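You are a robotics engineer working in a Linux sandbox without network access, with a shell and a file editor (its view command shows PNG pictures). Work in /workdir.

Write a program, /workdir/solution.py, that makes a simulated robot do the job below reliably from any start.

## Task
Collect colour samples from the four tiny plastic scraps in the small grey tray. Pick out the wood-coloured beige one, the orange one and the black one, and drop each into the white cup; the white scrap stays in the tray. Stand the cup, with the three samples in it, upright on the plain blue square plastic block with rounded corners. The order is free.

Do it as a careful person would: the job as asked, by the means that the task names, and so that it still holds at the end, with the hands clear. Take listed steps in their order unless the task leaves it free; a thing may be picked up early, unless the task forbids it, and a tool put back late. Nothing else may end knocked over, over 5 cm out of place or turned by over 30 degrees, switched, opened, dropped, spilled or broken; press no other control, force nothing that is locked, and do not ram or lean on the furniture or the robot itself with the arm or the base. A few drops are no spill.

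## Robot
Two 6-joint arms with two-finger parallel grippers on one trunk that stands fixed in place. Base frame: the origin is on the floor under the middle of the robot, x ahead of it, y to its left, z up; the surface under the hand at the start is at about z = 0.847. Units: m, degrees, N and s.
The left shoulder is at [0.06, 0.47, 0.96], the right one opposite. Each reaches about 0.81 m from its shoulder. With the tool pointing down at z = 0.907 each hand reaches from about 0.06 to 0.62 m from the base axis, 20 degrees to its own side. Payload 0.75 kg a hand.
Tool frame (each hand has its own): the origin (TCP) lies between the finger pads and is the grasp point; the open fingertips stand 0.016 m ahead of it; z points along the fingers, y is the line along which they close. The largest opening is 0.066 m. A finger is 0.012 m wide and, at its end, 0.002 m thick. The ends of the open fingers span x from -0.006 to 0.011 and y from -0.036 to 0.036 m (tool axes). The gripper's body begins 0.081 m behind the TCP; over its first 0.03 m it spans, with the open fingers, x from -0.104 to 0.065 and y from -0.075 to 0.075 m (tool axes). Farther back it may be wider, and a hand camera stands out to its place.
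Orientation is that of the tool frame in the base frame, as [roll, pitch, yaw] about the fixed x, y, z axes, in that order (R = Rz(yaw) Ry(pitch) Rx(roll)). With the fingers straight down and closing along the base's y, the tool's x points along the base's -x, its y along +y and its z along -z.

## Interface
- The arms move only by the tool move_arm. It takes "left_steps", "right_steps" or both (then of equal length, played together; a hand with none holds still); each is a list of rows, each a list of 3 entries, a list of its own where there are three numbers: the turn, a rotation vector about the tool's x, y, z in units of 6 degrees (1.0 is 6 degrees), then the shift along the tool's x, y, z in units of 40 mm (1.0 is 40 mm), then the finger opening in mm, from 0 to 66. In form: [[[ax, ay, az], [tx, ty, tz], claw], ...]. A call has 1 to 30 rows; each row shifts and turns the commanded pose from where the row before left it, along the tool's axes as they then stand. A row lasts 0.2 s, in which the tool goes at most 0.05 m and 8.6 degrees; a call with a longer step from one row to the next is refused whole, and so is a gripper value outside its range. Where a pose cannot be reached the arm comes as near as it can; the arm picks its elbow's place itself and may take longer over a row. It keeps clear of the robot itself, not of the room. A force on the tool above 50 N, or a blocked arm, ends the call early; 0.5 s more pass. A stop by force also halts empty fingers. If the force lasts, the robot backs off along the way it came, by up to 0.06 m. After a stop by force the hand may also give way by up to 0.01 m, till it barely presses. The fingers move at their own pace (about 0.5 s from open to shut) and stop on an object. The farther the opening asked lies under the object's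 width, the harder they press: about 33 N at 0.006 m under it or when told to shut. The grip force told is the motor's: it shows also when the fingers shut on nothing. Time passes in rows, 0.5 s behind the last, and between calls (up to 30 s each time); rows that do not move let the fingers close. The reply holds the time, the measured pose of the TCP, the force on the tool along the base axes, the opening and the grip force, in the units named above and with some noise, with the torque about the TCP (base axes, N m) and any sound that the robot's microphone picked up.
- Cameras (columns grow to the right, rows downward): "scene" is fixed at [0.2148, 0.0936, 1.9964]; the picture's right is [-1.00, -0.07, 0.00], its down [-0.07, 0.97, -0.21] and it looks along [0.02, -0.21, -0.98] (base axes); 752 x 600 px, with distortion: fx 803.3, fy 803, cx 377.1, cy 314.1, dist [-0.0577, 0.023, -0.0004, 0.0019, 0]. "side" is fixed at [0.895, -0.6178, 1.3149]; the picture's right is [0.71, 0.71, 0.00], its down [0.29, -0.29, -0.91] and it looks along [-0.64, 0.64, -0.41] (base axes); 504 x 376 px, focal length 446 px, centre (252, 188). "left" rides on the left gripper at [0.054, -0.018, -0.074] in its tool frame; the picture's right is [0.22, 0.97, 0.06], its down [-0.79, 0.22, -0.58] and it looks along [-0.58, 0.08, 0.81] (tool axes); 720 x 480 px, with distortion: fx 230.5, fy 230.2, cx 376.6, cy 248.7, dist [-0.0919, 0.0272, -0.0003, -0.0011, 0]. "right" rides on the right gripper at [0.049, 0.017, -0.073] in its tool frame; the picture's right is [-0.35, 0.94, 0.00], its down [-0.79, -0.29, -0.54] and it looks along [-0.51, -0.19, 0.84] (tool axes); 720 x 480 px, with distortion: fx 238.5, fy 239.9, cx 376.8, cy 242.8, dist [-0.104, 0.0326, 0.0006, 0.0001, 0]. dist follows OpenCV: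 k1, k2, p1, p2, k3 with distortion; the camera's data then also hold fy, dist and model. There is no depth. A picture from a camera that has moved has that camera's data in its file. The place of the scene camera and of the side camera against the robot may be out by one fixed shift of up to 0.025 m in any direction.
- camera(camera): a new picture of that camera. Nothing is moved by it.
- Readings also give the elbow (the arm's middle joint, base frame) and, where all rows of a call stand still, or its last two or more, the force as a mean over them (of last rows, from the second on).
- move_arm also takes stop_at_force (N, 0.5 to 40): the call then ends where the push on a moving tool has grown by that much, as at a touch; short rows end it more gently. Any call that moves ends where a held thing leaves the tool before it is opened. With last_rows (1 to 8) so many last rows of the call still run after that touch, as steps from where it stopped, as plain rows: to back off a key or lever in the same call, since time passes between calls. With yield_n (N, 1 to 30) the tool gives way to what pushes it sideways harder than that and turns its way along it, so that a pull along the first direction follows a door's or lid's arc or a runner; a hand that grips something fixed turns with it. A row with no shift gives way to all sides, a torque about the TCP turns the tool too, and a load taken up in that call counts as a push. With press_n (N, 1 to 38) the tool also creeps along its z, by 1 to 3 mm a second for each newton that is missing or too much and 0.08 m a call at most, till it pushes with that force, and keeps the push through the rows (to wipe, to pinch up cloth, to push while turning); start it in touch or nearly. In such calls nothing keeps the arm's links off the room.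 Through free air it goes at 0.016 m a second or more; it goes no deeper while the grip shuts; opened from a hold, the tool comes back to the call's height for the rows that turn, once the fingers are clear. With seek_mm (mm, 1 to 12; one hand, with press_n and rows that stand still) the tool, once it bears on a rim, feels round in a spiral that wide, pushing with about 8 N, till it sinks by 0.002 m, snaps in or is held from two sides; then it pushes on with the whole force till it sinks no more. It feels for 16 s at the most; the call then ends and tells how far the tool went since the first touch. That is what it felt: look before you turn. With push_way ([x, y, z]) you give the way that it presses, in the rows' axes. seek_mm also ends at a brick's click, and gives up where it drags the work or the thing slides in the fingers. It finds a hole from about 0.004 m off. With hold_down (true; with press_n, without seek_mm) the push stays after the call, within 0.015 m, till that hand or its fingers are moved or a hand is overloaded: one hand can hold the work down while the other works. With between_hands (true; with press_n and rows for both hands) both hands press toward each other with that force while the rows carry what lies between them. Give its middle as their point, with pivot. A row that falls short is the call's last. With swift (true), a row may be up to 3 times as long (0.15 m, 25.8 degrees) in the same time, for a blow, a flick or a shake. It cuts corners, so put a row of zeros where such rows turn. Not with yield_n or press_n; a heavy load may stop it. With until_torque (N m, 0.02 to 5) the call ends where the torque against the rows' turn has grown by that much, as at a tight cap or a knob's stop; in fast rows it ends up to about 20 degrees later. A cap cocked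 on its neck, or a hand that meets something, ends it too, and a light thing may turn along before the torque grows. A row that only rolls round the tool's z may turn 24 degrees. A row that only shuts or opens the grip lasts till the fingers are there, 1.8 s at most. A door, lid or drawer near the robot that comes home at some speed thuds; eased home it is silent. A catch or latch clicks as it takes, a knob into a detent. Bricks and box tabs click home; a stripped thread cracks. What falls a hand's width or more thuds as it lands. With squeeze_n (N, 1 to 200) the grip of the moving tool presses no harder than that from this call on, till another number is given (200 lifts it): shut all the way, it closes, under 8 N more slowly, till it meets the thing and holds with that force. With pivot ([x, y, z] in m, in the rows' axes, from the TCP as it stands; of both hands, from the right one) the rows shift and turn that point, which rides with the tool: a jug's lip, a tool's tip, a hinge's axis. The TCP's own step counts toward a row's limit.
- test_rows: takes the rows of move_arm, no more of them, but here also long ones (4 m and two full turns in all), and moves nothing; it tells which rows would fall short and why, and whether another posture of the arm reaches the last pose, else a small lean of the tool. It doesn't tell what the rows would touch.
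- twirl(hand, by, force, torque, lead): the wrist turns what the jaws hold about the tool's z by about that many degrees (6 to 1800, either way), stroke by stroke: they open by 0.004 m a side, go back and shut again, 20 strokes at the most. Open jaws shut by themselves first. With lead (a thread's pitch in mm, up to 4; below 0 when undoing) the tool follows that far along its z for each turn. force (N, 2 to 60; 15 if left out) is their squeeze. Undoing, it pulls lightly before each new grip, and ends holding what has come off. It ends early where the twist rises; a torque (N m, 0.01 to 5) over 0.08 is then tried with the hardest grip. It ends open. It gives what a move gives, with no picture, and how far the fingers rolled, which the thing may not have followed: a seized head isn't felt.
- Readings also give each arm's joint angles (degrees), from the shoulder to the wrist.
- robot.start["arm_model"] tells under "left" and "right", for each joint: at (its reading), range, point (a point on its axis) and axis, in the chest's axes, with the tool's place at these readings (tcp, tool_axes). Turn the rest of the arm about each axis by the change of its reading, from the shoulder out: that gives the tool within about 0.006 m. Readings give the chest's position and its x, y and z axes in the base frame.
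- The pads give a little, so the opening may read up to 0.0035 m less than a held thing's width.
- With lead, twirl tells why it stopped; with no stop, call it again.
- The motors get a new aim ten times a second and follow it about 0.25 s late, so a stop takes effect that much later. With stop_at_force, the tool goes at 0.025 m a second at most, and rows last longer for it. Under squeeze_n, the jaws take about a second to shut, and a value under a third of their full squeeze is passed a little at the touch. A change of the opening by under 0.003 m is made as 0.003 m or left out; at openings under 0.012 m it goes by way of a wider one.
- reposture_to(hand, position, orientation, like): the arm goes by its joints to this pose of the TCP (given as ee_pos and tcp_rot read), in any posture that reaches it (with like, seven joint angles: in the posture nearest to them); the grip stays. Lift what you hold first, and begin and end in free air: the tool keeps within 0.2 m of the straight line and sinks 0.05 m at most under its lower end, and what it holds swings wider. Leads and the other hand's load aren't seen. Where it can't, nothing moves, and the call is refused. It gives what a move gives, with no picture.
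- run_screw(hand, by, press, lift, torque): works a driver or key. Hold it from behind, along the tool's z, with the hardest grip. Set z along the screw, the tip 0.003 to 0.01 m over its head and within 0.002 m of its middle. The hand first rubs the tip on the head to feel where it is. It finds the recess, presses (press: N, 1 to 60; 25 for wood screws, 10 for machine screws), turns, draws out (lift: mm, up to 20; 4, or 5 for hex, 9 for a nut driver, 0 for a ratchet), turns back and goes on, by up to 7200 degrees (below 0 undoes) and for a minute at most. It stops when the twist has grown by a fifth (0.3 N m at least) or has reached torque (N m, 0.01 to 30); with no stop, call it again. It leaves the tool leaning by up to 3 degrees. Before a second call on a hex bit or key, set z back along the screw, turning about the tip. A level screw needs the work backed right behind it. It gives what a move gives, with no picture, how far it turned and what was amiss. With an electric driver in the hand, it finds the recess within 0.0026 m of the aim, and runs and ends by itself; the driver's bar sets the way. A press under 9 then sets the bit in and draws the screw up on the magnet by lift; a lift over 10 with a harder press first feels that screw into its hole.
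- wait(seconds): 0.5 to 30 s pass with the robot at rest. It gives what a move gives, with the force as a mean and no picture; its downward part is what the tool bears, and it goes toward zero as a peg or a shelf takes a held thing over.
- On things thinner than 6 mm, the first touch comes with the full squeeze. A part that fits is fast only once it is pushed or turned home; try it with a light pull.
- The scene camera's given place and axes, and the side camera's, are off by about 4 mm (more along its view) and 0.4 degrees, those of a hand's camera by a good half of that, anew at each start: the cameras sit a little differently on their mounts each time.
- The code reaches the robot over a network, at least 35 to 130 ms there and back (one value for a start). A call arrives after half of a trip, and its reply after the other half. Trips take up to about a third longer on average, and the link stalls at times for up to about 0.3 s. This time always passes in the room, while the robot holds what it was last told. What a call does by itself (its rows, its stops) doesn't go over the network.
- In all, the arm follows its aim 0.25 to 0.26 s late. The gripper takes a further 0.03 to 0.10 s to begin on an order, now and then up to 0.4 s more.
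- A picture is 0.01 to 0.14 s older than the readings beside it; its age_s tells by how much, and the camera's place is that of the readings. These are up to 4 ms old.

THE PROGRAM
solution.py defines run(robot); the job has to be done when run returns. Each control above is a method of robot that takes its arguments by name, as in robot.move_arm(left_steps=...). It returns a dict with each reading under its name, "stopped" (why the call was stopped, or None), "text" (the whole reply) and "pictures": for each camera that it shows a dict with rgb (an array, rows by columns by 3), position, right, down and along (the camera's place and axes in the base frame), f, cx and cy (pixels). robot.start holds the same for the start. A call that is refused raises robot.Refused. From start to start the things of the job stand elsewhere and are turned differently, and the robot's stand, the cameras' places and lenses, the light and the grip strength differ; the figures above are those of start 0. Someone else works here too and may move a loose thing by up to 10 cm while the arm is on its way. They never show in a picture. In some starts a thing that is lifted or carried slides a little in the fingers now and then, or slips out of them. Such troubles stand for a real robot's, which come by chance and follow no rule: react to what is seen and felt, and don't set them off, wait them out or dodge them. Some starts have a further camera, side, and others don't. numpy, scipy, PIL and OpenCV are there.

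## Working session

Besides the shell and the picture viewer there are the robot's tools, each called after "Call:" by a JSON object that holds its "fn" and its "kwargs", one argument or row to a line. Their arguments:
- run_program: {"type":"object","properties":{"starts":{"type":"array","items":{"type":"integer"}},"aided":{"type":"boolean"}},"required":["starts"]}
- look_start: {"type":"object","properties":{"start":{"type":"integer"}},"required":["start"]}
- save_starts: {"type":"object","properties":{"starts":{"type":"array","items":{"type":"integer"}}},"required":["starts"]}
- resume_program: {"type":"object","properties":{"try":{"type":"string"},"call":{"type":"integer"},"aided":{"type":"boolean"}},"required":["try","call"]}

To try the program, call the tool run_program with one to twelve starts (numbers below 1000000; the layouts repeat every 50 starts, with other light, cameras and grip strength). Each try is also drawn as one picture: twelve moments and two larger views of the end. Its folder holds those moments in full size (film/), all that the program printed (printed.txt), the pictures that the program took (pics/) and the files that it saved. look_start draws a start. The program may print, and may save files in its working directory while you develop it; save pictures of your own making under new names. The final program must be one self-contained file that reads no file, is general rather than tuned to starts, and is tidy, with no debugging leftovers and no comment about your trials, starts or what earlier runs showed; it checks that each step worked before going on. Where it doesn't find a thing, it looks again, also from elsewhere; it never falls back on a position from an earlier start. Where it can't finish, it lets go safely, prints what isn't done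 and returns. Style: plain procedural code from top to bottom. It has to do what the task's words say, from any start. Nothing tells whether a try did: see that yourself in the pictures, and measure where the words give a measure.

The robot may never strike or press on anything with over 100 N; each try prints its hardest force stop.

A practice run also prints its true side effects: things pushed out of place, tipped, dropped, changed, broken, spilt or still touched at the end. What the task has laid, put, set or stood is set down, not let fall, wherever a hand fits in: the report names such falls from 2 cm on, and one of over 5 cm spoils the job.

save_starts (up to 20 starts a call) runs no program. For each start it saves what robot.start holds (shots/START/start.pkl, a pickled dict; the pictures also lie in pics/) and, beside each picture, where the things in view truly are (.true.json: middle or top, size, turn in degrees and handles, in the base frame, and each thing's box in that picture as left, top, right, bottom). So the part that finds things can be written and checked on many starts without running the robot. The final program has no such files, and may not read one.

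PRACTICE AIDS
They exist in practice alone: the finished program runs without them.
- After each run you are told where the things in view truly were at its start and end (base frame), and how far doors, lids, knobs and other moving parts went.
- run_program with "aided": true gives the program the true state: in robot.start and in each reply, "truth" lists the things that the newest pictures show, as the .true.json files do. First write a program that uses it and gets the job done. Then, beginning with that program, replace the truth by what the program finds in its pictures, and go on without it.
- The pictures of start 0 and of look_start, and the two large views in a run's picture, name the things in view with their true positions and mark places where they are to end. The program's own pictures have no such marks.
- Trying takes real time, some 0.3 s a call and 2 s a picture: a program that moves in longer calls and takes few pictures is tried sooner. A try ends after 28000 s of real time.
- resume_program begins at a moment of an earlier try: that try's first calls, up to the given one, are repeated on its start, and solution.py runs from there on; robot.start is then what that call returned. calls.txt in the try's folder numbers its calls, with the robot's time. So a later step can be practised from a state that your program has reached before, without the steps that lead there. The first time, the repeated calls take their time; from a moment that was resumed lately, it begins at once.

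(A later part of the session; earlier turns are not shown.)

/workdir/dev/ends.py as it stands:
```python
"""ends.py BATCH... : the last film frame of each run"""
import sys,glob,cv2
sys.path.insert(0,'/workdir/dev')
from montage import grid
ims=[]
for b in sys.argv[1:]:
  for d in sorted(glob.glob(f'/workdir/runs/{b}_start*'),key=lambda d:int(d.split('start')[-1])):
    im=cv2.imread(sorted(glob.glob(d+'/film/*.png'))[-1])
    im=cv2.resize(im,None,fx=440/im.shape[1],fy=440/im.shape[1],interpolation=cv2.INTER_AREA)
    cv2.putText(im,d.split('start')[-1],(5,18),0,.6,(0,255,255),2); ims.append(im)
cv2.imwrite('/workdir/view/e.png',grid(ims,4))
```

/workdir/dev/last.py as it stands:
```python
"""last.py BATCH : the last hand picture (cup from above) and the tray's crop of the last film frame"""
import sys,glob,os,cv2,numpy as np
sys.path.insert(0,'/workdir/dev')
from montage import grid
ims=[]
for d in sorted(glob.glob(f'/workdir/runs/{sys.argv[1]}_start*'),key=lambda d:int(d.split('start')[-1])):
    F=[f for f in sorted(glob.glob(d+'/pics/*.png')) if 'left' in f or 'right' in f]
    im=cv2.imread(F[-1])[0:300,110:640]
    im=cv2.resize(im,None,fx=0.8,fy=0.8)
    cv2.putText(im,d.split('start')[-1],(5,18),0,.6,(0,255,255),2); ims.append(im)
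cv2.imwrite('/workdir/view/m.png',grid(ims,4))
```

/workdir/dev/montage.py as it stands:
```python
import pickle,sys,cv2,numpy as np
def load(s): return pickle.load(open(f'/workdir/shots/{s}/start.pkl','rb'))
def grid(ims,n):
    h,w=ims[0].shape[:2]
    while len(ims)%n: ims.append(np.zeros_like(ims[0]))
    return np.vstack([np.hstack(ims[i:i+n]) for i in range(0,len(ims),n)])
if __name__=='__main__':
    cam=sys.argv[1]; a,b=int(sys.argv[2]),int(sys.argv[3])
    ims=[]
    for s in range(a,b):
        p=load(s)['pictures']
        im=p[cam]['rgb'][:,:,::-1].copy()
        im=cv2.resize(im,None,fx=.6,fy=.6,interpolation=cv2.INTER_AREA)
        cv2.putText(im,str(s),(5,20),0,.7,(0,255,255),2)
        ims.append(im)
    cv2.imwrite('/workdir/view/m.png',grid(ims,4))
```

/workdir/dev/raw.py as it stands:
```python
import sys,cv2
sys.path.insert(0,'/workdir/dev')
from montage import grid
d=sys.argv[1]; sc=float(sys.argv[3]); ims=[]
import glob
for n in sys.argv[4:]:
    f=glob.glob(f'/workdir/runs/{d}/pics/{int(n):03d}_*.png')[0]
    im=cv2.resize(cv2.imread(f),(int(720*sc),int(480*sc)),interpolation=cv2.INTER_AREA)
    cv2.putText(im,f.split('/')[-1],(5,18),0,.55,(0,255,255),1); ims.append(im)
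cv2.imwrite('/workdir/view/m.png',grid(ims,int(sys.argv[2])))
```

```bash
cd /workdir; cmp solution.py dev/final_v4.py && echo same; python3 dev/last.py 060; python3 dev/ends.py 060; ls runs/060_start4020/pics | grep png | tail -12 | tr '\n' ' '; tail -32 runs/060_start4020/calls.txt | tr '\n' ';'; echo; ls runs/060_start4018/pics | grep png | tr '\n' ' '
```

```text
same
088_left.png 097_left.png 100_left.png 107_right.png 111_left.png 115_right.png 117_right.png 121_right.png 128_right.png 146_right.png 148_right.png 150_scene.png 95 155.7 s move_arm;96 155.8 s camera;97 157.0 s move_arm;98 158.0 s move_arm;99 158.8 s move_arm;100 158.9 s camera;101 160.3 s move_arm;102 161.3 s move_arm;103 162.1 s move_arm;104 164.1 s move_arm;105 167.3 s move_arm;106 167.4 s camera;107 169.0 s move_arm;108 169.8 s move_arm;109 170.7 s move_arm;110 171.7 s move_arm;111 172.5 s move_arm;112 173.2 s move_arm;113 174.0 s move_arm;114 174.8 s move_arm;115 175.6 s move_arm;116 177.0 s move_arm;117 178.1 s move_arm;118 178.9 s move_arm;119 179.7 s move_arm;120 180.9 s move_arm;121 181.8 s move_arm;122 181.9 s camera;123 184.5 s move_arm;124 184.5 s camera;125 188.0 s move_arm;126 188.1 s camera;
000_left.png 000_right.png 000_scene.png 000_side.png 004_scene.png 006_right.png 009_right.png 012_right.png 014_right.png 016_right.png 025_right.png 028_right.png 036_right.png 039_right.png 041_right.png 044_right.png 049_right.png 058_right.png 060_right.png 068_right.png 071_right.png 073_right.png 078_right.png 081_right.png 092_right.png 095_right.png 099_right.png 104_right.png 115_scene.png 117_right.png 120_right.png 124_right.png 127_right.png 137_right.png 141_right.png 149_right.png 151_right.png 154_right.png 156_right.png 160_right.png 167_right.png 179_right.png 181_right.png 184_scene.png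 
```

View /workdir/view/m.png

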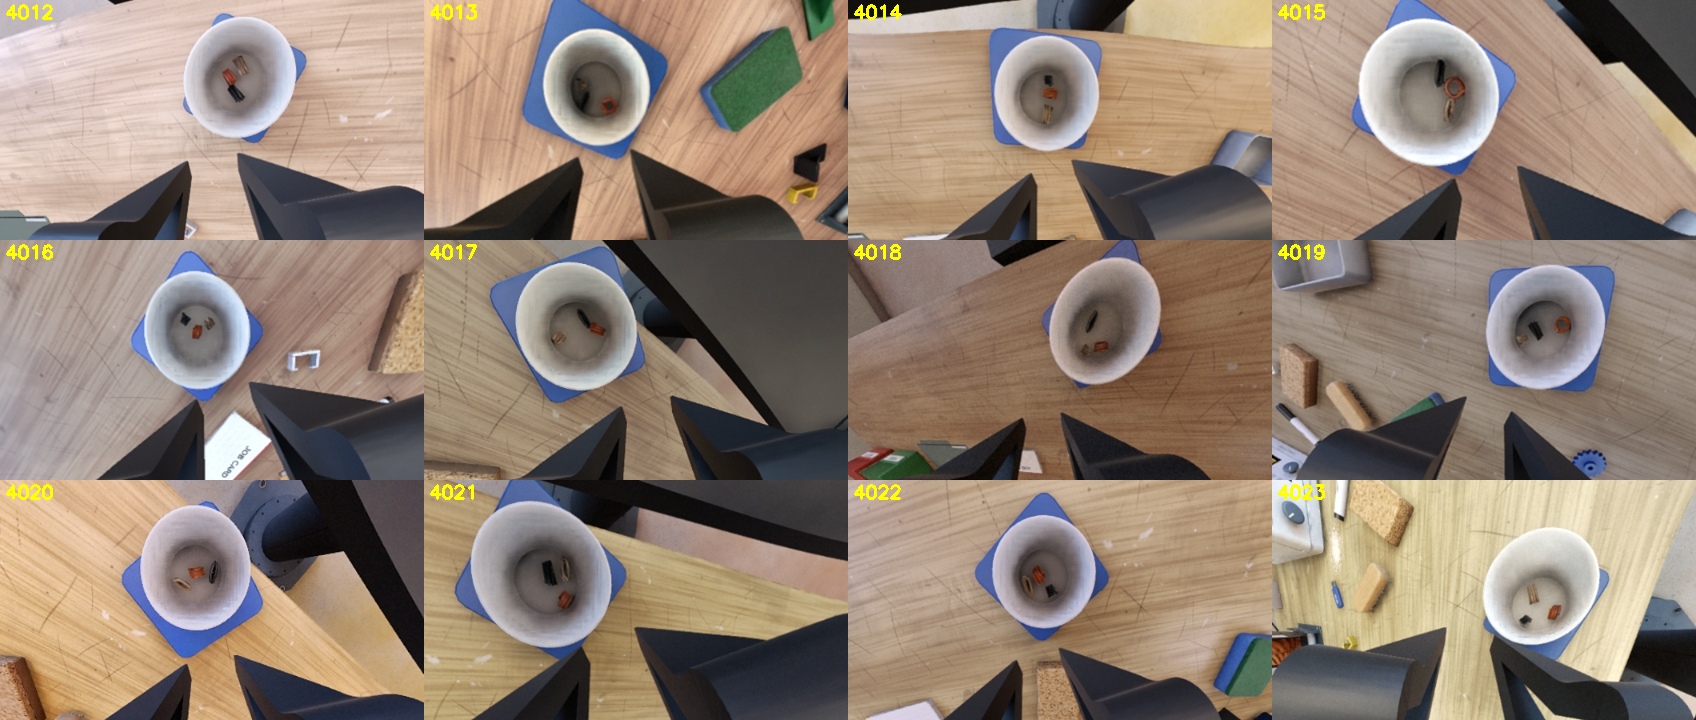

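View /workdir/view/e.png

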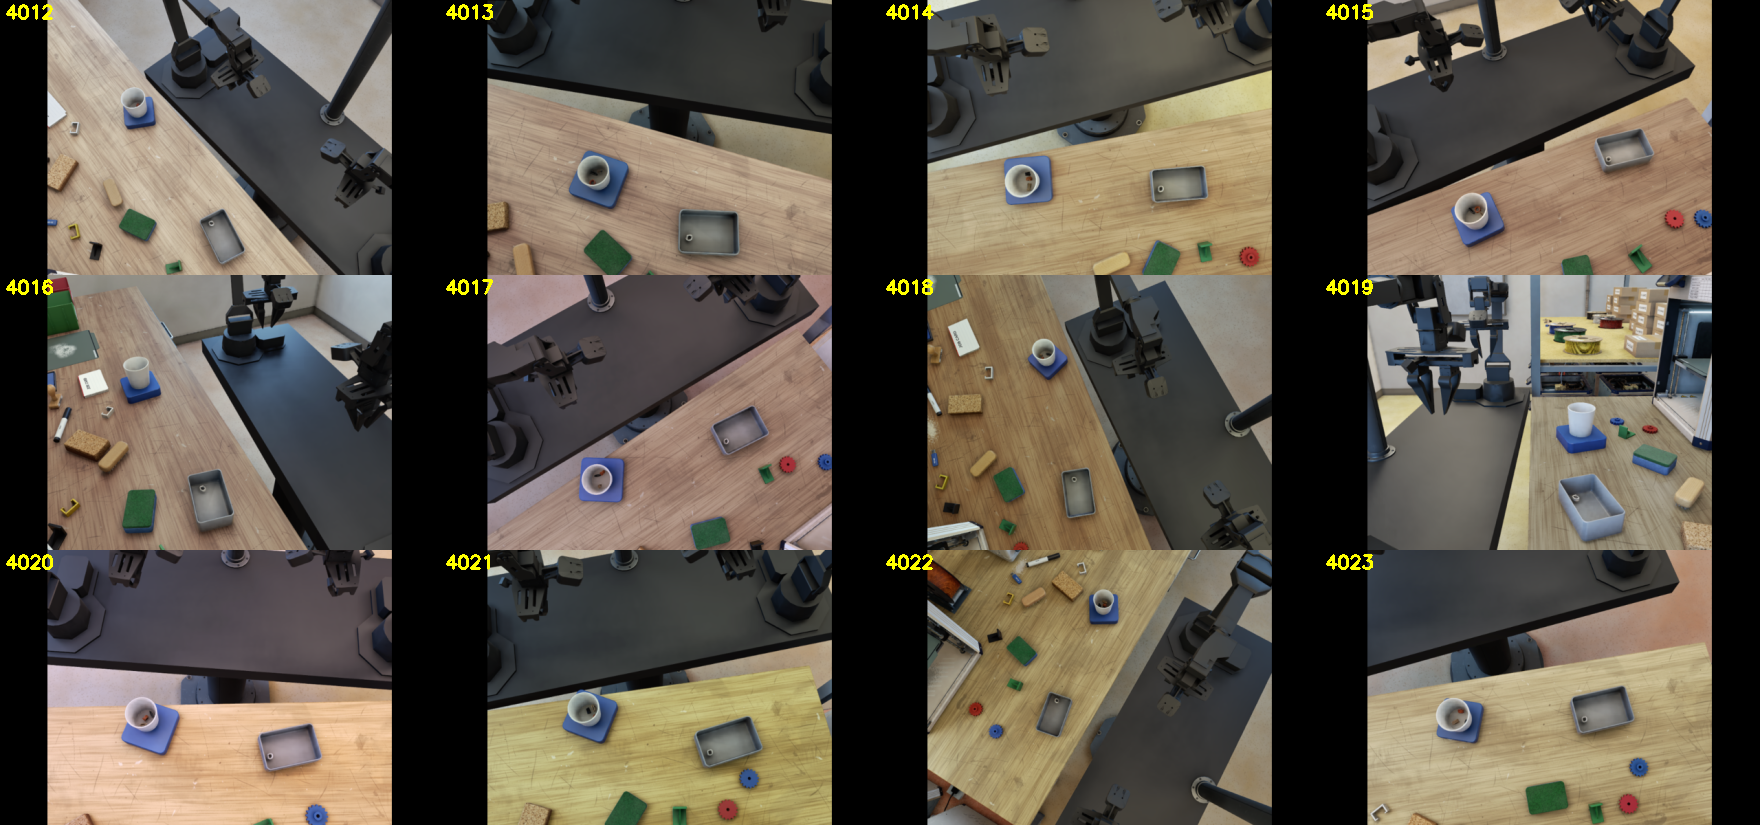

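```bash
cd /workdir && python3 dev/raw.py 060_start4018 4 0.6 073 081 092 099 104 117 124 127; cp view/m.png view/e.png;  python3 dev/raw.py 060_start4020 3 0.8 121 128 146
```

```text
(no output)
```

View /workdir/view/e.png

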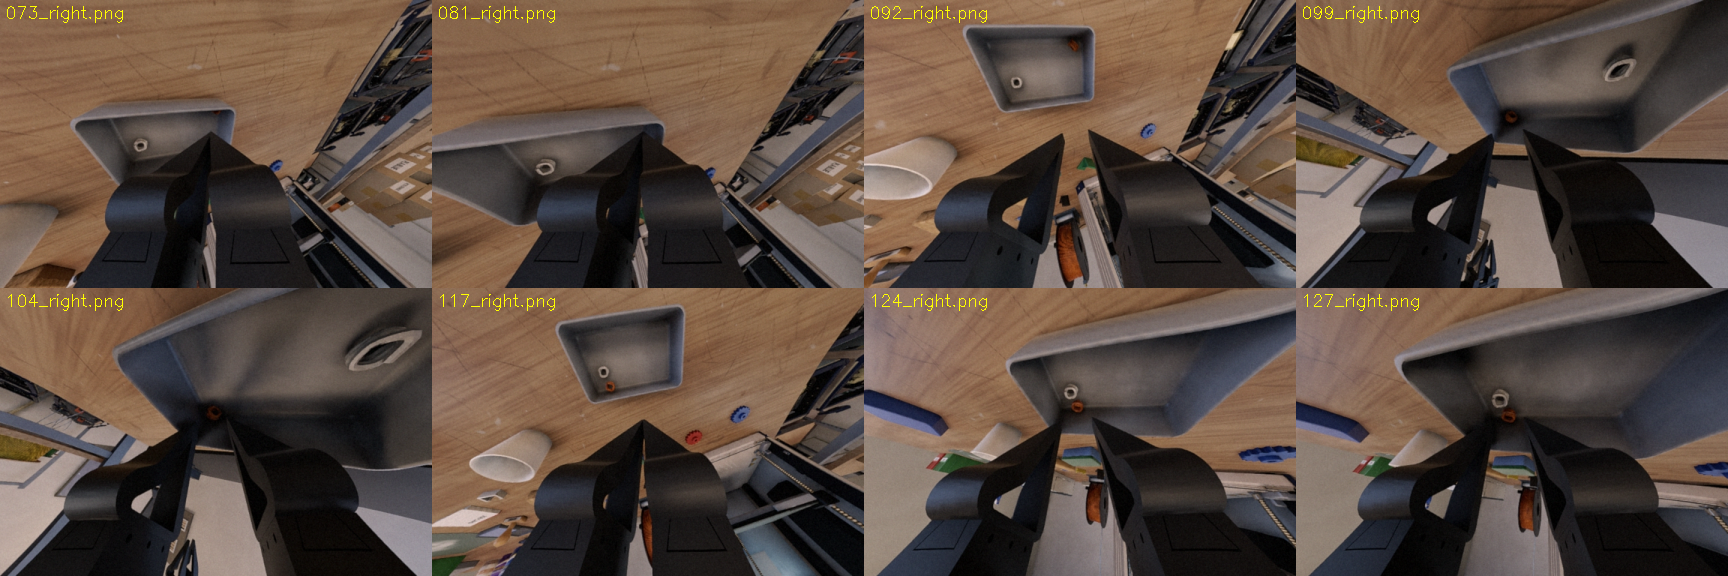

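View /workdir/view/m.png

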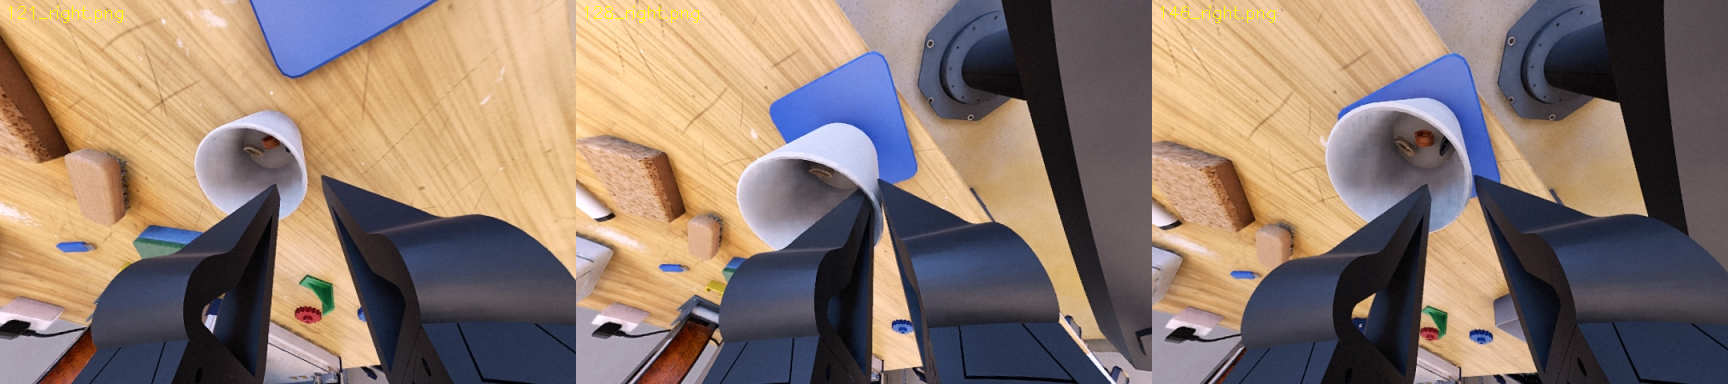

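```bash
cd /workdir; cmp solution.py dev/final_v4.py && echo same; ls runs | tail -1
```

```text
same
060_start4023
```

Call:
{"fn": "run_program", "kwargs": {
  "starts": [4024,4025,4026,4027,4028,4029,4030,4031,4032,4033,4034,4035]
}}

```text
start 4024: the program ran to its end; ended at 166 s after 118 calls; force stops 0; side effects: none; picture: runs/061_start4024/film.png
truly, at the start (base frame, m): purge scrap middle [0.379, 0.12, 0.867], turned 89.0 degrees; desiccant cup middle [0.501, 0.05, 0.895], turned -18.0 degrees; purge scrap middle [0.412, 0.162, 0.867], turned 121.0 degrees; purge scrap middle [0.42, 0.109, 0.867], turned 1.0 degrees; weighing riser top [0.435, -0.179, 0.888], turned -22.0 degrees; scrap tray middle [0.4, 0.115, 0.88], turned -100.0 degrees; purge scrap middle [0.402, 0.065, 0.867], turned -100.0 degrees; weighing riser middle [0.435, -0.179, 0.872], turned -18.0 degrees; printed bracket middle [0.543, 0.164, 0.876], turned -55.0 degrees; nail brush middle [0.594, -0.11, 0.873], turned -131.0 degrees; printed gear middle [0.611, 0.264, 0.864], turned 111.0 degrees; sponge middle [0.616, 0.062, 0.872]; printed clip middle [0.514, -0.342, 0.864], turned 57.0 degrees
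truly, at the end (base frame, m): purge scrap middle [0.433, -0.165, 0.899], turned 18.0 degrees; desiccant cup middle [0.434, -0.183, 0.927], turned -35.0 degrees; purge scrap middle [0.448, -0.172, 0.899], turned 0.0 degrees; purge scrap middle [0.45, -0.193, 0.9], turned -31.0 degrees; weighing riser top [0.434, -0.178, 0.888], turned -23.0 degrees; scrap tray middle [0.4, 0.115, 0.88], turned -100.0 degrees; weighing riser middle [0.434, -0.178, 0.872], turned -19.0 degrees; purge scrap middle [0.402, 0.065, 0.867], turned -100.0 degrees
truly, parts that move: dryer heat dial turns from -50 (shut) to 50 (open) degrees: -50 at the start, -50 to -50 on the way, -50 at the end
Done.

start 4025: the program ran to its end; ended at 165 s after 114 calls; force stops 0; side effects: none; picture: runs/061_start4025/film.png
truly, at the start (base frame, m): purge scrap middle [0.334, 0.182, 0.865], turned -61.0 degrees; desiccant cup middle [0.474, -0.027, 0.891], turned -62.0 degrees; purge scrap middle [0.357, 0.157, 0.865], turned 58.0 degrees; purge scrap middle [0.33, 0.133, 0.865], turned -19.0 degrees; weighing riser top [0.427, -0.256, 0.883], turned -45.0 degrees; scrap tray middle [0.342, 0.13, 0.876], turned -86.0 degrees; purge scrap middle [0.355, 0.089, 0.865], turned -86.0 degrees; weighing riser middle [0.427, -0.256, 0.87], turned -41.0 degrees; printed bracket middle [0.552, 0.054, 0.876], turned -61.0 degrees; printed gear middle [0.513, 0.18, 0.863], turned -98.0 degrees; sponge middle [0.62, -0.072, 0.872]; nail brush middle [0.578, -0.271, 0.873], turned -76.0 degrees
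truly, at the end (base frame, m): purge scrap middle [0.44, -0.27, 0.894], turned -34.0 degrees; desiccant cup middle [0.429, -0.257, 0.92], turned -86.0 degrees; purge scrap middle [0.424, -0.27, 0.894], turned 42.0 degrees; purge scrap middle [0.447, -0.254, 0.895], turned -77.0 degrees; weighing riser top [0.427, -0.256, 0.883], turned -45.0 degrees; scrap tray middle [0.333, 0.134, 0.876], turned -84.0 degrees; purge scrap middle [0.35, 0.093, 0.865], turned -84.0 degrees; weighing riser middle [0.427, -0.256, 0.87], turned -41.0 degrees
truly, parts that move: printer nine screen turns from -12 (shut) to 25 (open) degrees: -0 at the start, -0 to -0 on the way, -0 at the end
Done.

start 4026: the program ran to its end; ended at 203 s after 135 calls; force stops 0; side effects: none; picture: runs/061_start4026/film.png
truly, at the start (base frame, m): purge scrap middle [0.502, 0.149, 0.854], turned -87.0 degrees; desiccant cup middle [0.496, -0.064, 0.882], turned -156.0 degrees; purge scrap middle [0.464, 0.161, 0.854], turned 9.0 degrees; purge scrap middle [0.481, 0.122, 0.854], turned 18.0 degrees; weighing riser top [0.354, -0.176, 0.871], turned 64.0 degrees; weighing riser middle [0.354, -0.176, 0.858], turned 68.0 degrees; purge scrap middle [0.497, 0.094, 0.854], turned -82.0 degrees; scrap tray middle [0.481, 0.135, 0.867], turned -82.0 degrees
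truly, at the end (base frame, m): purge scrap middle [0.37, -0.184, 0.882], turned -167.0 degrees; desiccant cup middle [0.354, -0.176, 0.91], turned -164.0 degrees; purge scrap middle [0.352, -0.194, 0.884], turned 154.0 degrees; weighing riser top [0.354, -0.176, 0.871], turned 64.0 degrees; weighing riser middle [0.354, -0.176, 0.858], turned 68.0 degrees; purge scrap middle [0.434, 0.08, 0.854], turned -94.0 degrees
Done.

start 4027: the program ran to its end; ended at 145 s after 120 calls; force stops 0; side effects: none; picture: runs/061_start4027/film.png
truly, at the start (base frame, m): purge scrap middle [0.397, 0.267, 0.865], turned -149.0 degrees; desiccant cup middle [0.415, 0.127, 0.896], turned -116.0 degrees; purge scrap middle [0.335, 0.307, 0.865], turned -74.0 degrees; purge scrap middle [0.342, 0.218, 0.865], turned -100.0 degrees; weighing riser top [0.323, -0.004, 0.885], turned 110.0 degrees; scrap tray middle [0.366, 0.257, 0.878], turned -80.0 degrees; purge scrap middle [0.384, 0.211, 0.865], turned -80.0 degrees; printed clip middle [0.541, -0.44, 0.863], turned 98.0 degrees; sanding block middle [0.548, -0.342, 0.87], turned -1.0 degrees; job card middle [0.54, -0.606, 0.866], turned -87.0 degrees; printed gear middle [0.576, 0.292, 0.863], turned -74.0 degrees; pad of job cards middle [0.544, -0.603, 0.86], turned -89.0 degrees; printed gear middle [0.551, 0.205, 0.863], turned 87.0 degrees; printer nine screen middle [0.67, 0.283, 1.312], turned to -0.0 degrees (shut -12.0, open 25.0)
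truly, at the end (base frame, m): purge scrap middle [0.319, -0.001, 0.896], turned -174.0 degrees; desiccant cup middle [0.323, -0.008, 0.926], turned -135.0 degrees; purge scrap middle [0.336, 0.008, 0.897], turned -110.0 degrees; purge scrap middle [0.316, 0.013, 0.897], turned 110.0 degrees; weighing riser top [0.323, -0.004, 0.885], turned 110.0 degrees; scrap tray middle [0.363, 0.255, 0.878], turned -80.0 degrees; purge scrap middle [0.382, 0.21, 0.865], turned -80.0 degrees; weighing riser middle [0.323, -0.004, 0.87], turned 114.0 degrees
truly, parts that move: printer nine screen turns from -12 (shut) to 25 (open) degrees: -0 at the start, -0 to -0 on the way, -0 at the end
Done.

start 4028: the program ran to its end; ended at 177 s after 120 calls; force stops 0; side effects: none; picture: runs/061_start4028/film.png
truly, at the start (base frame, m): purge scrap middle [0.451, 0.083, 0.851], turned 73.0 degrees; desiccant cup middle [0.405, -0.05, 0.88], turned 17.0 degrees; purge scrap middle [0.468, 0.108, 0.851], turned -157.0 degrees; purge scrap middle [0.421, 0.142, 0.851], turned 115.0 degrees; weighing riser top [0.42, -0.197, 0.873], turned -50.0 degrees; weighing riser middle [0.42, -0.197, 0.857], turned -46.0 degrees; scrap tray middle [0.451, 0.099, 0.863], turned -91.0 degrees; purge scrap middle [0.46, 0.056, 0.851], turned -91.0 degrees; printed bracket middle [0.57, -0.197, 0.86], turned 29.0 degrees; printed gear middle [0.586, 0.014, 0.849], turned 72.0 degrees
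truly, at the end (base frame, m): purge scrap middle [0.436, -0.188, 0.884], turned -17.0 degrees; desiccant cup middle [0.422, -0.196, 0.912], turned -1.0 degrees; purge scrap middle [0.44, -0.202, 0.883], turned 144.0 degrees; purge scrap middle [0.406, -0.204, 0.884], turned -148.0 degrees; weighing riser top [0.419, -0.197, 0.873], turned -50.0 degrees; weighing riser middle [0.419, -0.197, 0.857], turned -46.0 degrees
Done.

start 4029: the program ran to its end; ended at 165 s after 116 calls; force stops 0; side effects: none; picture: runs/061_start4029/film.png
truly, at the start (base frame, m): purge scrap middle [0.431, -0.101, 0.849], turned -85.0 degrees; desiccant cup middle [0.406, 0.037, 0.876], turned 24.0 degrees; purge scrap middle [0.481, -0.115, 0.849], turned -35.0 degrees; purge scrap middle [0.422, -0.151, 0.849], turned 26.0 degrees; weighing riser top [0.367, 0.279, 0.868], turned -174.0 degrees; weighing riser middle [0.367, 0.279, 0.854], turned -170.0 degrees; scrap tray middle [0.469, -0.119, 0.861], turned 2.0 degrees; printed bracket middle [0.537, 0.072, 0.859], turned -25.0 degrees; printed gear middle [0.539, 0.24, 0.848], turned -45.0 degrees; purge scrap middle [0.514, -0.107, 0.849], turned 2.0 degrees; printed gear middle [0.587, 0.124, 0.848], turned -9.0 degrees; sponge middle [0.611, -0.06, 0.856]; printer nine screen middle [0.672, 0.269, 1.297], turned to -0.0 degrees (shut -12.0, open 25.0); nail brush middle [0.613, -0.259, 0.857], turned -165.0 degrees
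truly, at the end (base frame, m): purge scrap middle [0.363, 0.289, 0.879], turned -10.0 degrees; desiccant cup middle [0.369, 0.278, 0.904], turned 42.0 degrees; purge scrap middle [0.384, 0.271, 0.879], turned 78.0 degrees; purge scrap middle [0.358, 0.277, 0.878], turned -33.0 degrees; weighing riser top [0.367, 0.279, 0.868], turned -174.0 degrees; weighing riser middle [0.367, 0.279, 0.854], turned -170.0 degrees
truly, parts that move: printer nine screen turns from -12 (shut) to 25 (open) degrees: -0 at the start, -0 to -0 on the way, -0 at the end; dryer heat dial turns from -50 (shut) to 50 (open) degrees: -50 at the start, -50 to -50 on the way, -50 at the end
Done.

start 4030: the program ran to its end; ended at 155 s after 115 calls; force stops 0; side effects: none; picture: runs/061_start4030/film.png
truly, at the start (base frame, m): purge scrap middle [0.329, 0.008, 0.864], turned 42.0 degrees; desiccant cup middle [0.47, -0.077, 0.891], turned -102.0 degrees; purge scrap middle [0.376, 0.026, 0.864], turned -53.0 degrees; purge scrap middle [0.326, 0.051, 0.864], turned -140.0 degrees; weighing riser top [0.317, -0.39, 0.884], turned -119.0 degrees; scrap tray middle [0.351, 0.015, 0.876], turned -97.0 degrees; purge scrap middle [0.356, -0.028, 0.864], turned -97.0 degrees; weighing riser middle [0.317, -0.39, 0.869], turned -115.0 degrees; sanding block middle [0.513, -0.374, 0.869], turned -15.0 degrees; nail brush middle [0.603, -0.228, 0.871], turned 178.0 degrees; printed bracket middle [0.564, 0.042, 0.874], turned -8.0 degrees; printed gear middle [0.498, 0.254, 0.862], turned -56.0 degrees; printed clip middle [0.569, -0.468, 0.862], turned 122.0 degrees; sponge middle [0.61, -0.09, 0.87]; printed gear middle [0.593, 0.232, 0.862], turned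 -23.0 degrees
truly, at the end (base frame, m): purge scrap middle [0.331, -0.376, 0.895], turned -113.0 degrees; desiccant cup middle [0.318, -0.388, 0.921], turned -127.0 degrees; purge scrap middle [0.314, -0.375, 0.895], turned -18.0 degrees; purge scrap middle [0.322, -0.391, 0.895], turned 149.0 degrees; weighing riser top [0.318, -0.389, 0.884], turned -119.0 degrees; weighing riser middle [0.318, -0.389, 0.869], turned -115.0 degrees; purge scrap middle [0.356, -0.025, 0.864], turned -97.0 degrees; scrap tray middle [0.352, 0.019, 0.876], turned -97.0 degrees
truly, parts that move: dryer heat dial turns from -50 (shut) to 50 (open) degrees: -50 at the start, -50 to -50 on the way, -50 at the end
Done.

start 4031: the program ran to its end; ended at 163 s after 116 calls; force stops 0; side effects: none; picture: runs/061_start4031/film.png
truly, at the start (base frame, m): purge scrap middle [0.443, 0.171, 0.851], turned -33.0 degrees; desiccant cup middle [0.561, -0.022, 0.88], turned 132.0 degrees; purge scrap middle [0.408, 0.181, 0.851], turned 91.0 degrees; purge scrap middle [0.433, 0.137, 0.851], turned -29.0 degrees; weighing riser top [0.499, -0.264, 0.871], turned 73.0 degrees; scrap tray middle [0.435, 0.139, 0.862], turned -89.0 degrees; purge scrap middle [0.446, 0.097, 0.851], turned -89.0 degrees; weighing riser middle [0.499, -0.264, 0.856], turned 77.0 degrees; printed gear middle [0.574, 0.174, 0.849], turned -74.0 degrees
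truly, at the end (base frame, m): purge scrap middle [0.516, -0.251, 0.882], turned -118.0 degrees; desiccant cup middle [0.5, -0.261, 0.91], turned 117.0 degrees; purge scrap middle [0.492, -0.261, 0.882], turned -156.0 degrees; purge scrap middle [0.493, -0.244, 0.883], turned -83.0 degrees; weighing riser top [0.499, -0.264, 0.871], turned 73.0 degrees; scrap tray middle [0.435, 0.144, 0.862], turned -89.0 degrees; purge scrap middle [0.446, 0.1, 0.851], turned -89.0 degrees
truly, parts that move: printer nine screen turns from -12 (shut) to 25 (open) degrees: -0 at the start, -0 to -0 on the way, -0 at the end; printer nine lamp key slides from 0 (shut) to 2 (open) mm: -0 at the start, -0 to -0 on the way, -0 at the end; printer nine bed key slides from 0 (shut) to 2 (open) mm: -0 at the start, -0 to -0 on the way, -0 at the end; printer nine start key slides from 0 (shut) to 2 (open) mm: -0 at the start, -0 to -0 on the way, -0 at the end; printer nine heat key slides from 0 (shut) to 2 (open) mm: -0 at the start, -0 to -0 on the way, -0 at the end; printer nine bed slides from -220 (shut) to 24 (open) mm: -120 at the start, -120 to -120 on the way, -120 at the end
Done.

start 4032: the program ran to its end; ended at 169 s after 119 calls; force stops 0; side effects: none; picture: runs/061_start4032/film.png
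truly, at the start (base frame, m): purge scrap middle [0.373, 0.213, 0.864], turned 18.0 degrees; desiccant cup middle [0.45, 0.005, 0.892], turned 108.0 degrees; purge scrap middle [0.388, 0.251, 0.864], turned 65.0 degrees; purge scrap middle [0.362, 0.287, 0.864], turned 93.0 degrees; weighing riser top [0.438, -0.186, 0.882], turned -58.0 degrees; scrap tray middle [0.39, 0.241, 0.876], turned -89.0 degrees; purge scrap middle [0.401, 0.195, 0.864], turned -89.0 degrees; weighing riser middle [0.438, -0.186, 0.868], turned -54.0 degrees; printed gear middle [0.556, 0.212, 0.862], turned -106.0 degrees; printer nine screen middle [0.7, 0.217, 1.311], turned to -0.0 degrees (shut -12.0, open 25.0); sponge middle [0.628, -0.182, 0.87]; printed bracket middle [0.649, -0.03, 0.873], turned -23.0 degrees; printed gear middle [0.66, 0.108, 0.862], turned -49.0 degrees
truly, at the end (base frame, m): purge scrap middle [0.432, -0.193, 0.893], turned -172.0 degrees; desiccant cup middle [0.44, -0.184, 0.92], turned 102.0 degrees; purge scrap middle [0.421, -0.182, 0.893], turned 51.0 degrees; purge scrap middle [0.444, -0.178, 0.892], turned -4.0 degrees; weighing riser top [0.438, -0.186, 0.882], turned -58.0 degrees; scrap tray middle [0.387, 0.263, 0.876], turned -91.0 degrees; purge scrap middle [0.396, 0.212, 0.864], turned -91.0 degrees; weighing riser middle [0.438, -0.186, 0.868], turned -54.0 degrees
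truly, parts that move: printer nine screen turns from -12 (shut) to 25 (open) degrees: -0 at the start, -0 to -0 on the way, -0 at the end; printer nine lamp key slides from 0 (shut) to 2 (open) mm: -0 at the start, -0 to -0 on the way, -0 at the end
Done.

start 4033: the program ran to its end; ended at 156 s after 118 calls; force stops 0; side effects: none; picture: runs/061_start4033/film.png
truly, at the start (base frame, m): purge scrap middle [0.394, 0.257, 0.864], turned -41.0 degrees; desiccant cup middle [0.422, 0.024, 0.894], turned -73.0 degrees; purge scrap middle [0.385, 0.182, 0.864], turned 55.0 degrees; purge scrap middle [0.412, 0.205, 0.864], turned 71.0 degrees; weighing riser top [0.34, -0.193, 0.883], turned 115.0 degrees; scrap tray middle [0.389, 0.201, 0.877], turned -96.0 degrees; purge scrap middle [0.393, 0.153, 0.864], turned -96.0 degrees; printed clip middle [0.512, -0.44, 0.862], turned 126.0 degrees; printed gear middle [0.544, 0.291, 0.862], turned 140.0 degrees; weighing riser middle [0.34, -0.193, 0.869], turned 119.0 degrees; printed gear middle [0.579, 0.166, 0.862], turned 134.0 degrees; job card middle [0.567, -0.604, 0.864], turned -86.0 degrees; sanding block middle [0.583, -0.364, 0.869], turned -75.0 degrees; pad of job cards middle [0.571, -0.601, 0.859], turned -88.0 degrees; printer nine screen middle [0.681, 0.287, 1.311], turned to -0.0 degrees (shut -12.0, open 25.0)
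truly, at the end (base frame, m): desiccant cup middle [0.341, -0.191, 0.923], turned -72.0 degrees; purge scrap middle [0.321, -0.198, 0.895], turned 116.0 degrees; purge scrap middle [0.346, -0.208, 0.894], turned 13.0 degrees; weighing riser top [0.34, -0.193, 0.883], turned 115.0 degrees; weighing riser middle [0.34, -0.193, 0.869], turned 119.0 degrees; scrap tray middle [0.383, 0.201, 0.877], turned -96.0 degrees; purge scrap middle [0.388, 0.154, 0.864], turned -96.0 degrees
truly, parts that move: printer nine screen turns from -12 (shut) to 25 (open) degrees: -0 at the start, -0 to -0 on the way, -0 at the end; printer nine bed slides from -220 (shut) to 24 (open) mm: -120 at the start, -120 to -120 on the way, -120 at the end
Done.

start 4034: the program ran to its end; ended at 163 s after 122 calls; force stops 0; side effects: none; picture: runs/061_start4034/film.png
truly, at the start (base frame, m): purge scrap middle [0.342, 0.364, 0.865], turned 5.0 degrees; desiccant cup middle [0.315, 0.141, 0.891], turned 89.0 degrees; purge scrap middle [0.361, 0.314, 0.865], turned -163.0 degrees; purge scrap middle [0.332, 0.312, 0.865], turned 92.0 degrees; weighing riser top [0.311, -0.136, 0.884], turned 134.0 degrees; scrap tray middle [0.355, 0.318, 0.877], turned -72.0 degrees; purge scrap middle [0.378, 0.282, 0.865], turned -72.0 degrees; printed clip middle [0.568, -0.48, 0.864], turned 96.0 degrees; sanding block middle [0.563, -0.315, 0.87], turned -56.0 degrees; job card middle [0.571, -0.612, 0.866], turned -84.0 degrees; pad of job cards middle [0.574, -0.609, 0.86], turned -86.0 degrees; printed gear middle [0.587, 0.212, 0.864], turned -77.0 degrees; weighing riser middle [0.311, -0.136, 0.87], turned 138.0 degrees
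truly, at the end (base frame, m): desiccant cup middle [0.312, -0.136, 0.921], turned 71.0 degrees; purge scrap middle [0.31, -0.154, 0.896], turned 165.0 degrees; purge scrap middle [0.32, -0.141, 0.896], turned 127.0 degrees; weighing riser top [0.311, -0.136, 0.884], turned 134.0 degrees; weighing riser middle [0.311, -0.136, 0.87], turned 138.0 degrees; scrap tray middle [0.353, 0.323, 0.877], turned -71.0 degrees; purge scrap middle [0.375, 0.286, 0.865], turned -71.0 degrees
Done.

start 4035: the program ran to its end; ended at 163 s after 116 calls; force stops 0; side effects: none; picture: runs/061_start4035/film.png
truly, at the start (base frame, m): purge scrap middle [0.393, -0.138, 0.865], turned 115.0 degrees; desiccant cup middle [0.427, 0.056, 0.89], turned 73.0 degrees; purge scrap middle [0.427, -0.142, 0.865], turned 179.0 degrees; purge scrap middle [0.404, -0.191, 0.865], turned -3.0 degrees; weighing riser top [0.377, 0.302, 0.882], turned -92.0 degrees; scrap tray middle [0.421, -0.181, 0.877], turned -80.0 degrees; purge scrap middle [0.438, -0.222, 0.865], turned -80.0 degrees; weighing riser middle [0.377, 0.302, 0.868], turned -88.0 degrees; printed gear middle [0.542, 0.219, 0.863], turned -75.0 degrees; sponge middle [0.604, -0.098, 0.87]
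truly, at the end (base frame, m): purge scrap middle [0.393, 0.303, 0.895], turned -178.0 degrees; desiccant cup middle [0.382, 0.298, 0.919], turned 85.0 degrees; purge scrap middle [0.374, 0.3, 0.895], turned 72.0 degrees; purge scrap middle [0.372, 0.283, 0.895], turned 146.0 degrees; weighing riser top [0.377, 0.302, 0.882], turned -91.0 degrees; weighing riser middle [0.377, 0.302, 0.868], turned -87.0 degrees; scrap tray middle [0.417, -0.181, 0.877], turned -77.0 degrees; purge scrap middle [0.436, -0.221, 0.865], turned -77.0 degrees
Done.
```

```bash
cd /workdir; ls runs/061_start4026/pics | grep png | tr '\n' ' '; python3 dev/raw.py 061_start4026 5 0.48 $(ls runs/061_start4026/pics | grep png | grep -v '^000' | head -30 | cut -c1-3); cp view/m.png view/t.png; python3 dev/last.py 061; python3 dev/ends.py 061
```

```text
000_left.png 000_right.png 000_scene.png 000_side.png 005_scene.png 007_left.png 010_left.png 013_left.png 015_left.png 020_left.png 028_left.png 030_left.png 036_left.png 038_left.png 041_left.png 044_left.png 047_left.png 056_left.png 058_left.png 063_left.png 066_left.png 068_left.png 070_left.png 078_left.png 086_left.png 088_left.png 093_left.png 097_left.png 100_left.png 102_left.png 104_left.png 120_left.png 122_left.png 126_right.png 128_right.png 132_right.png 139_right.png 155_right.png 157_right.png 159_scene.png 
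```

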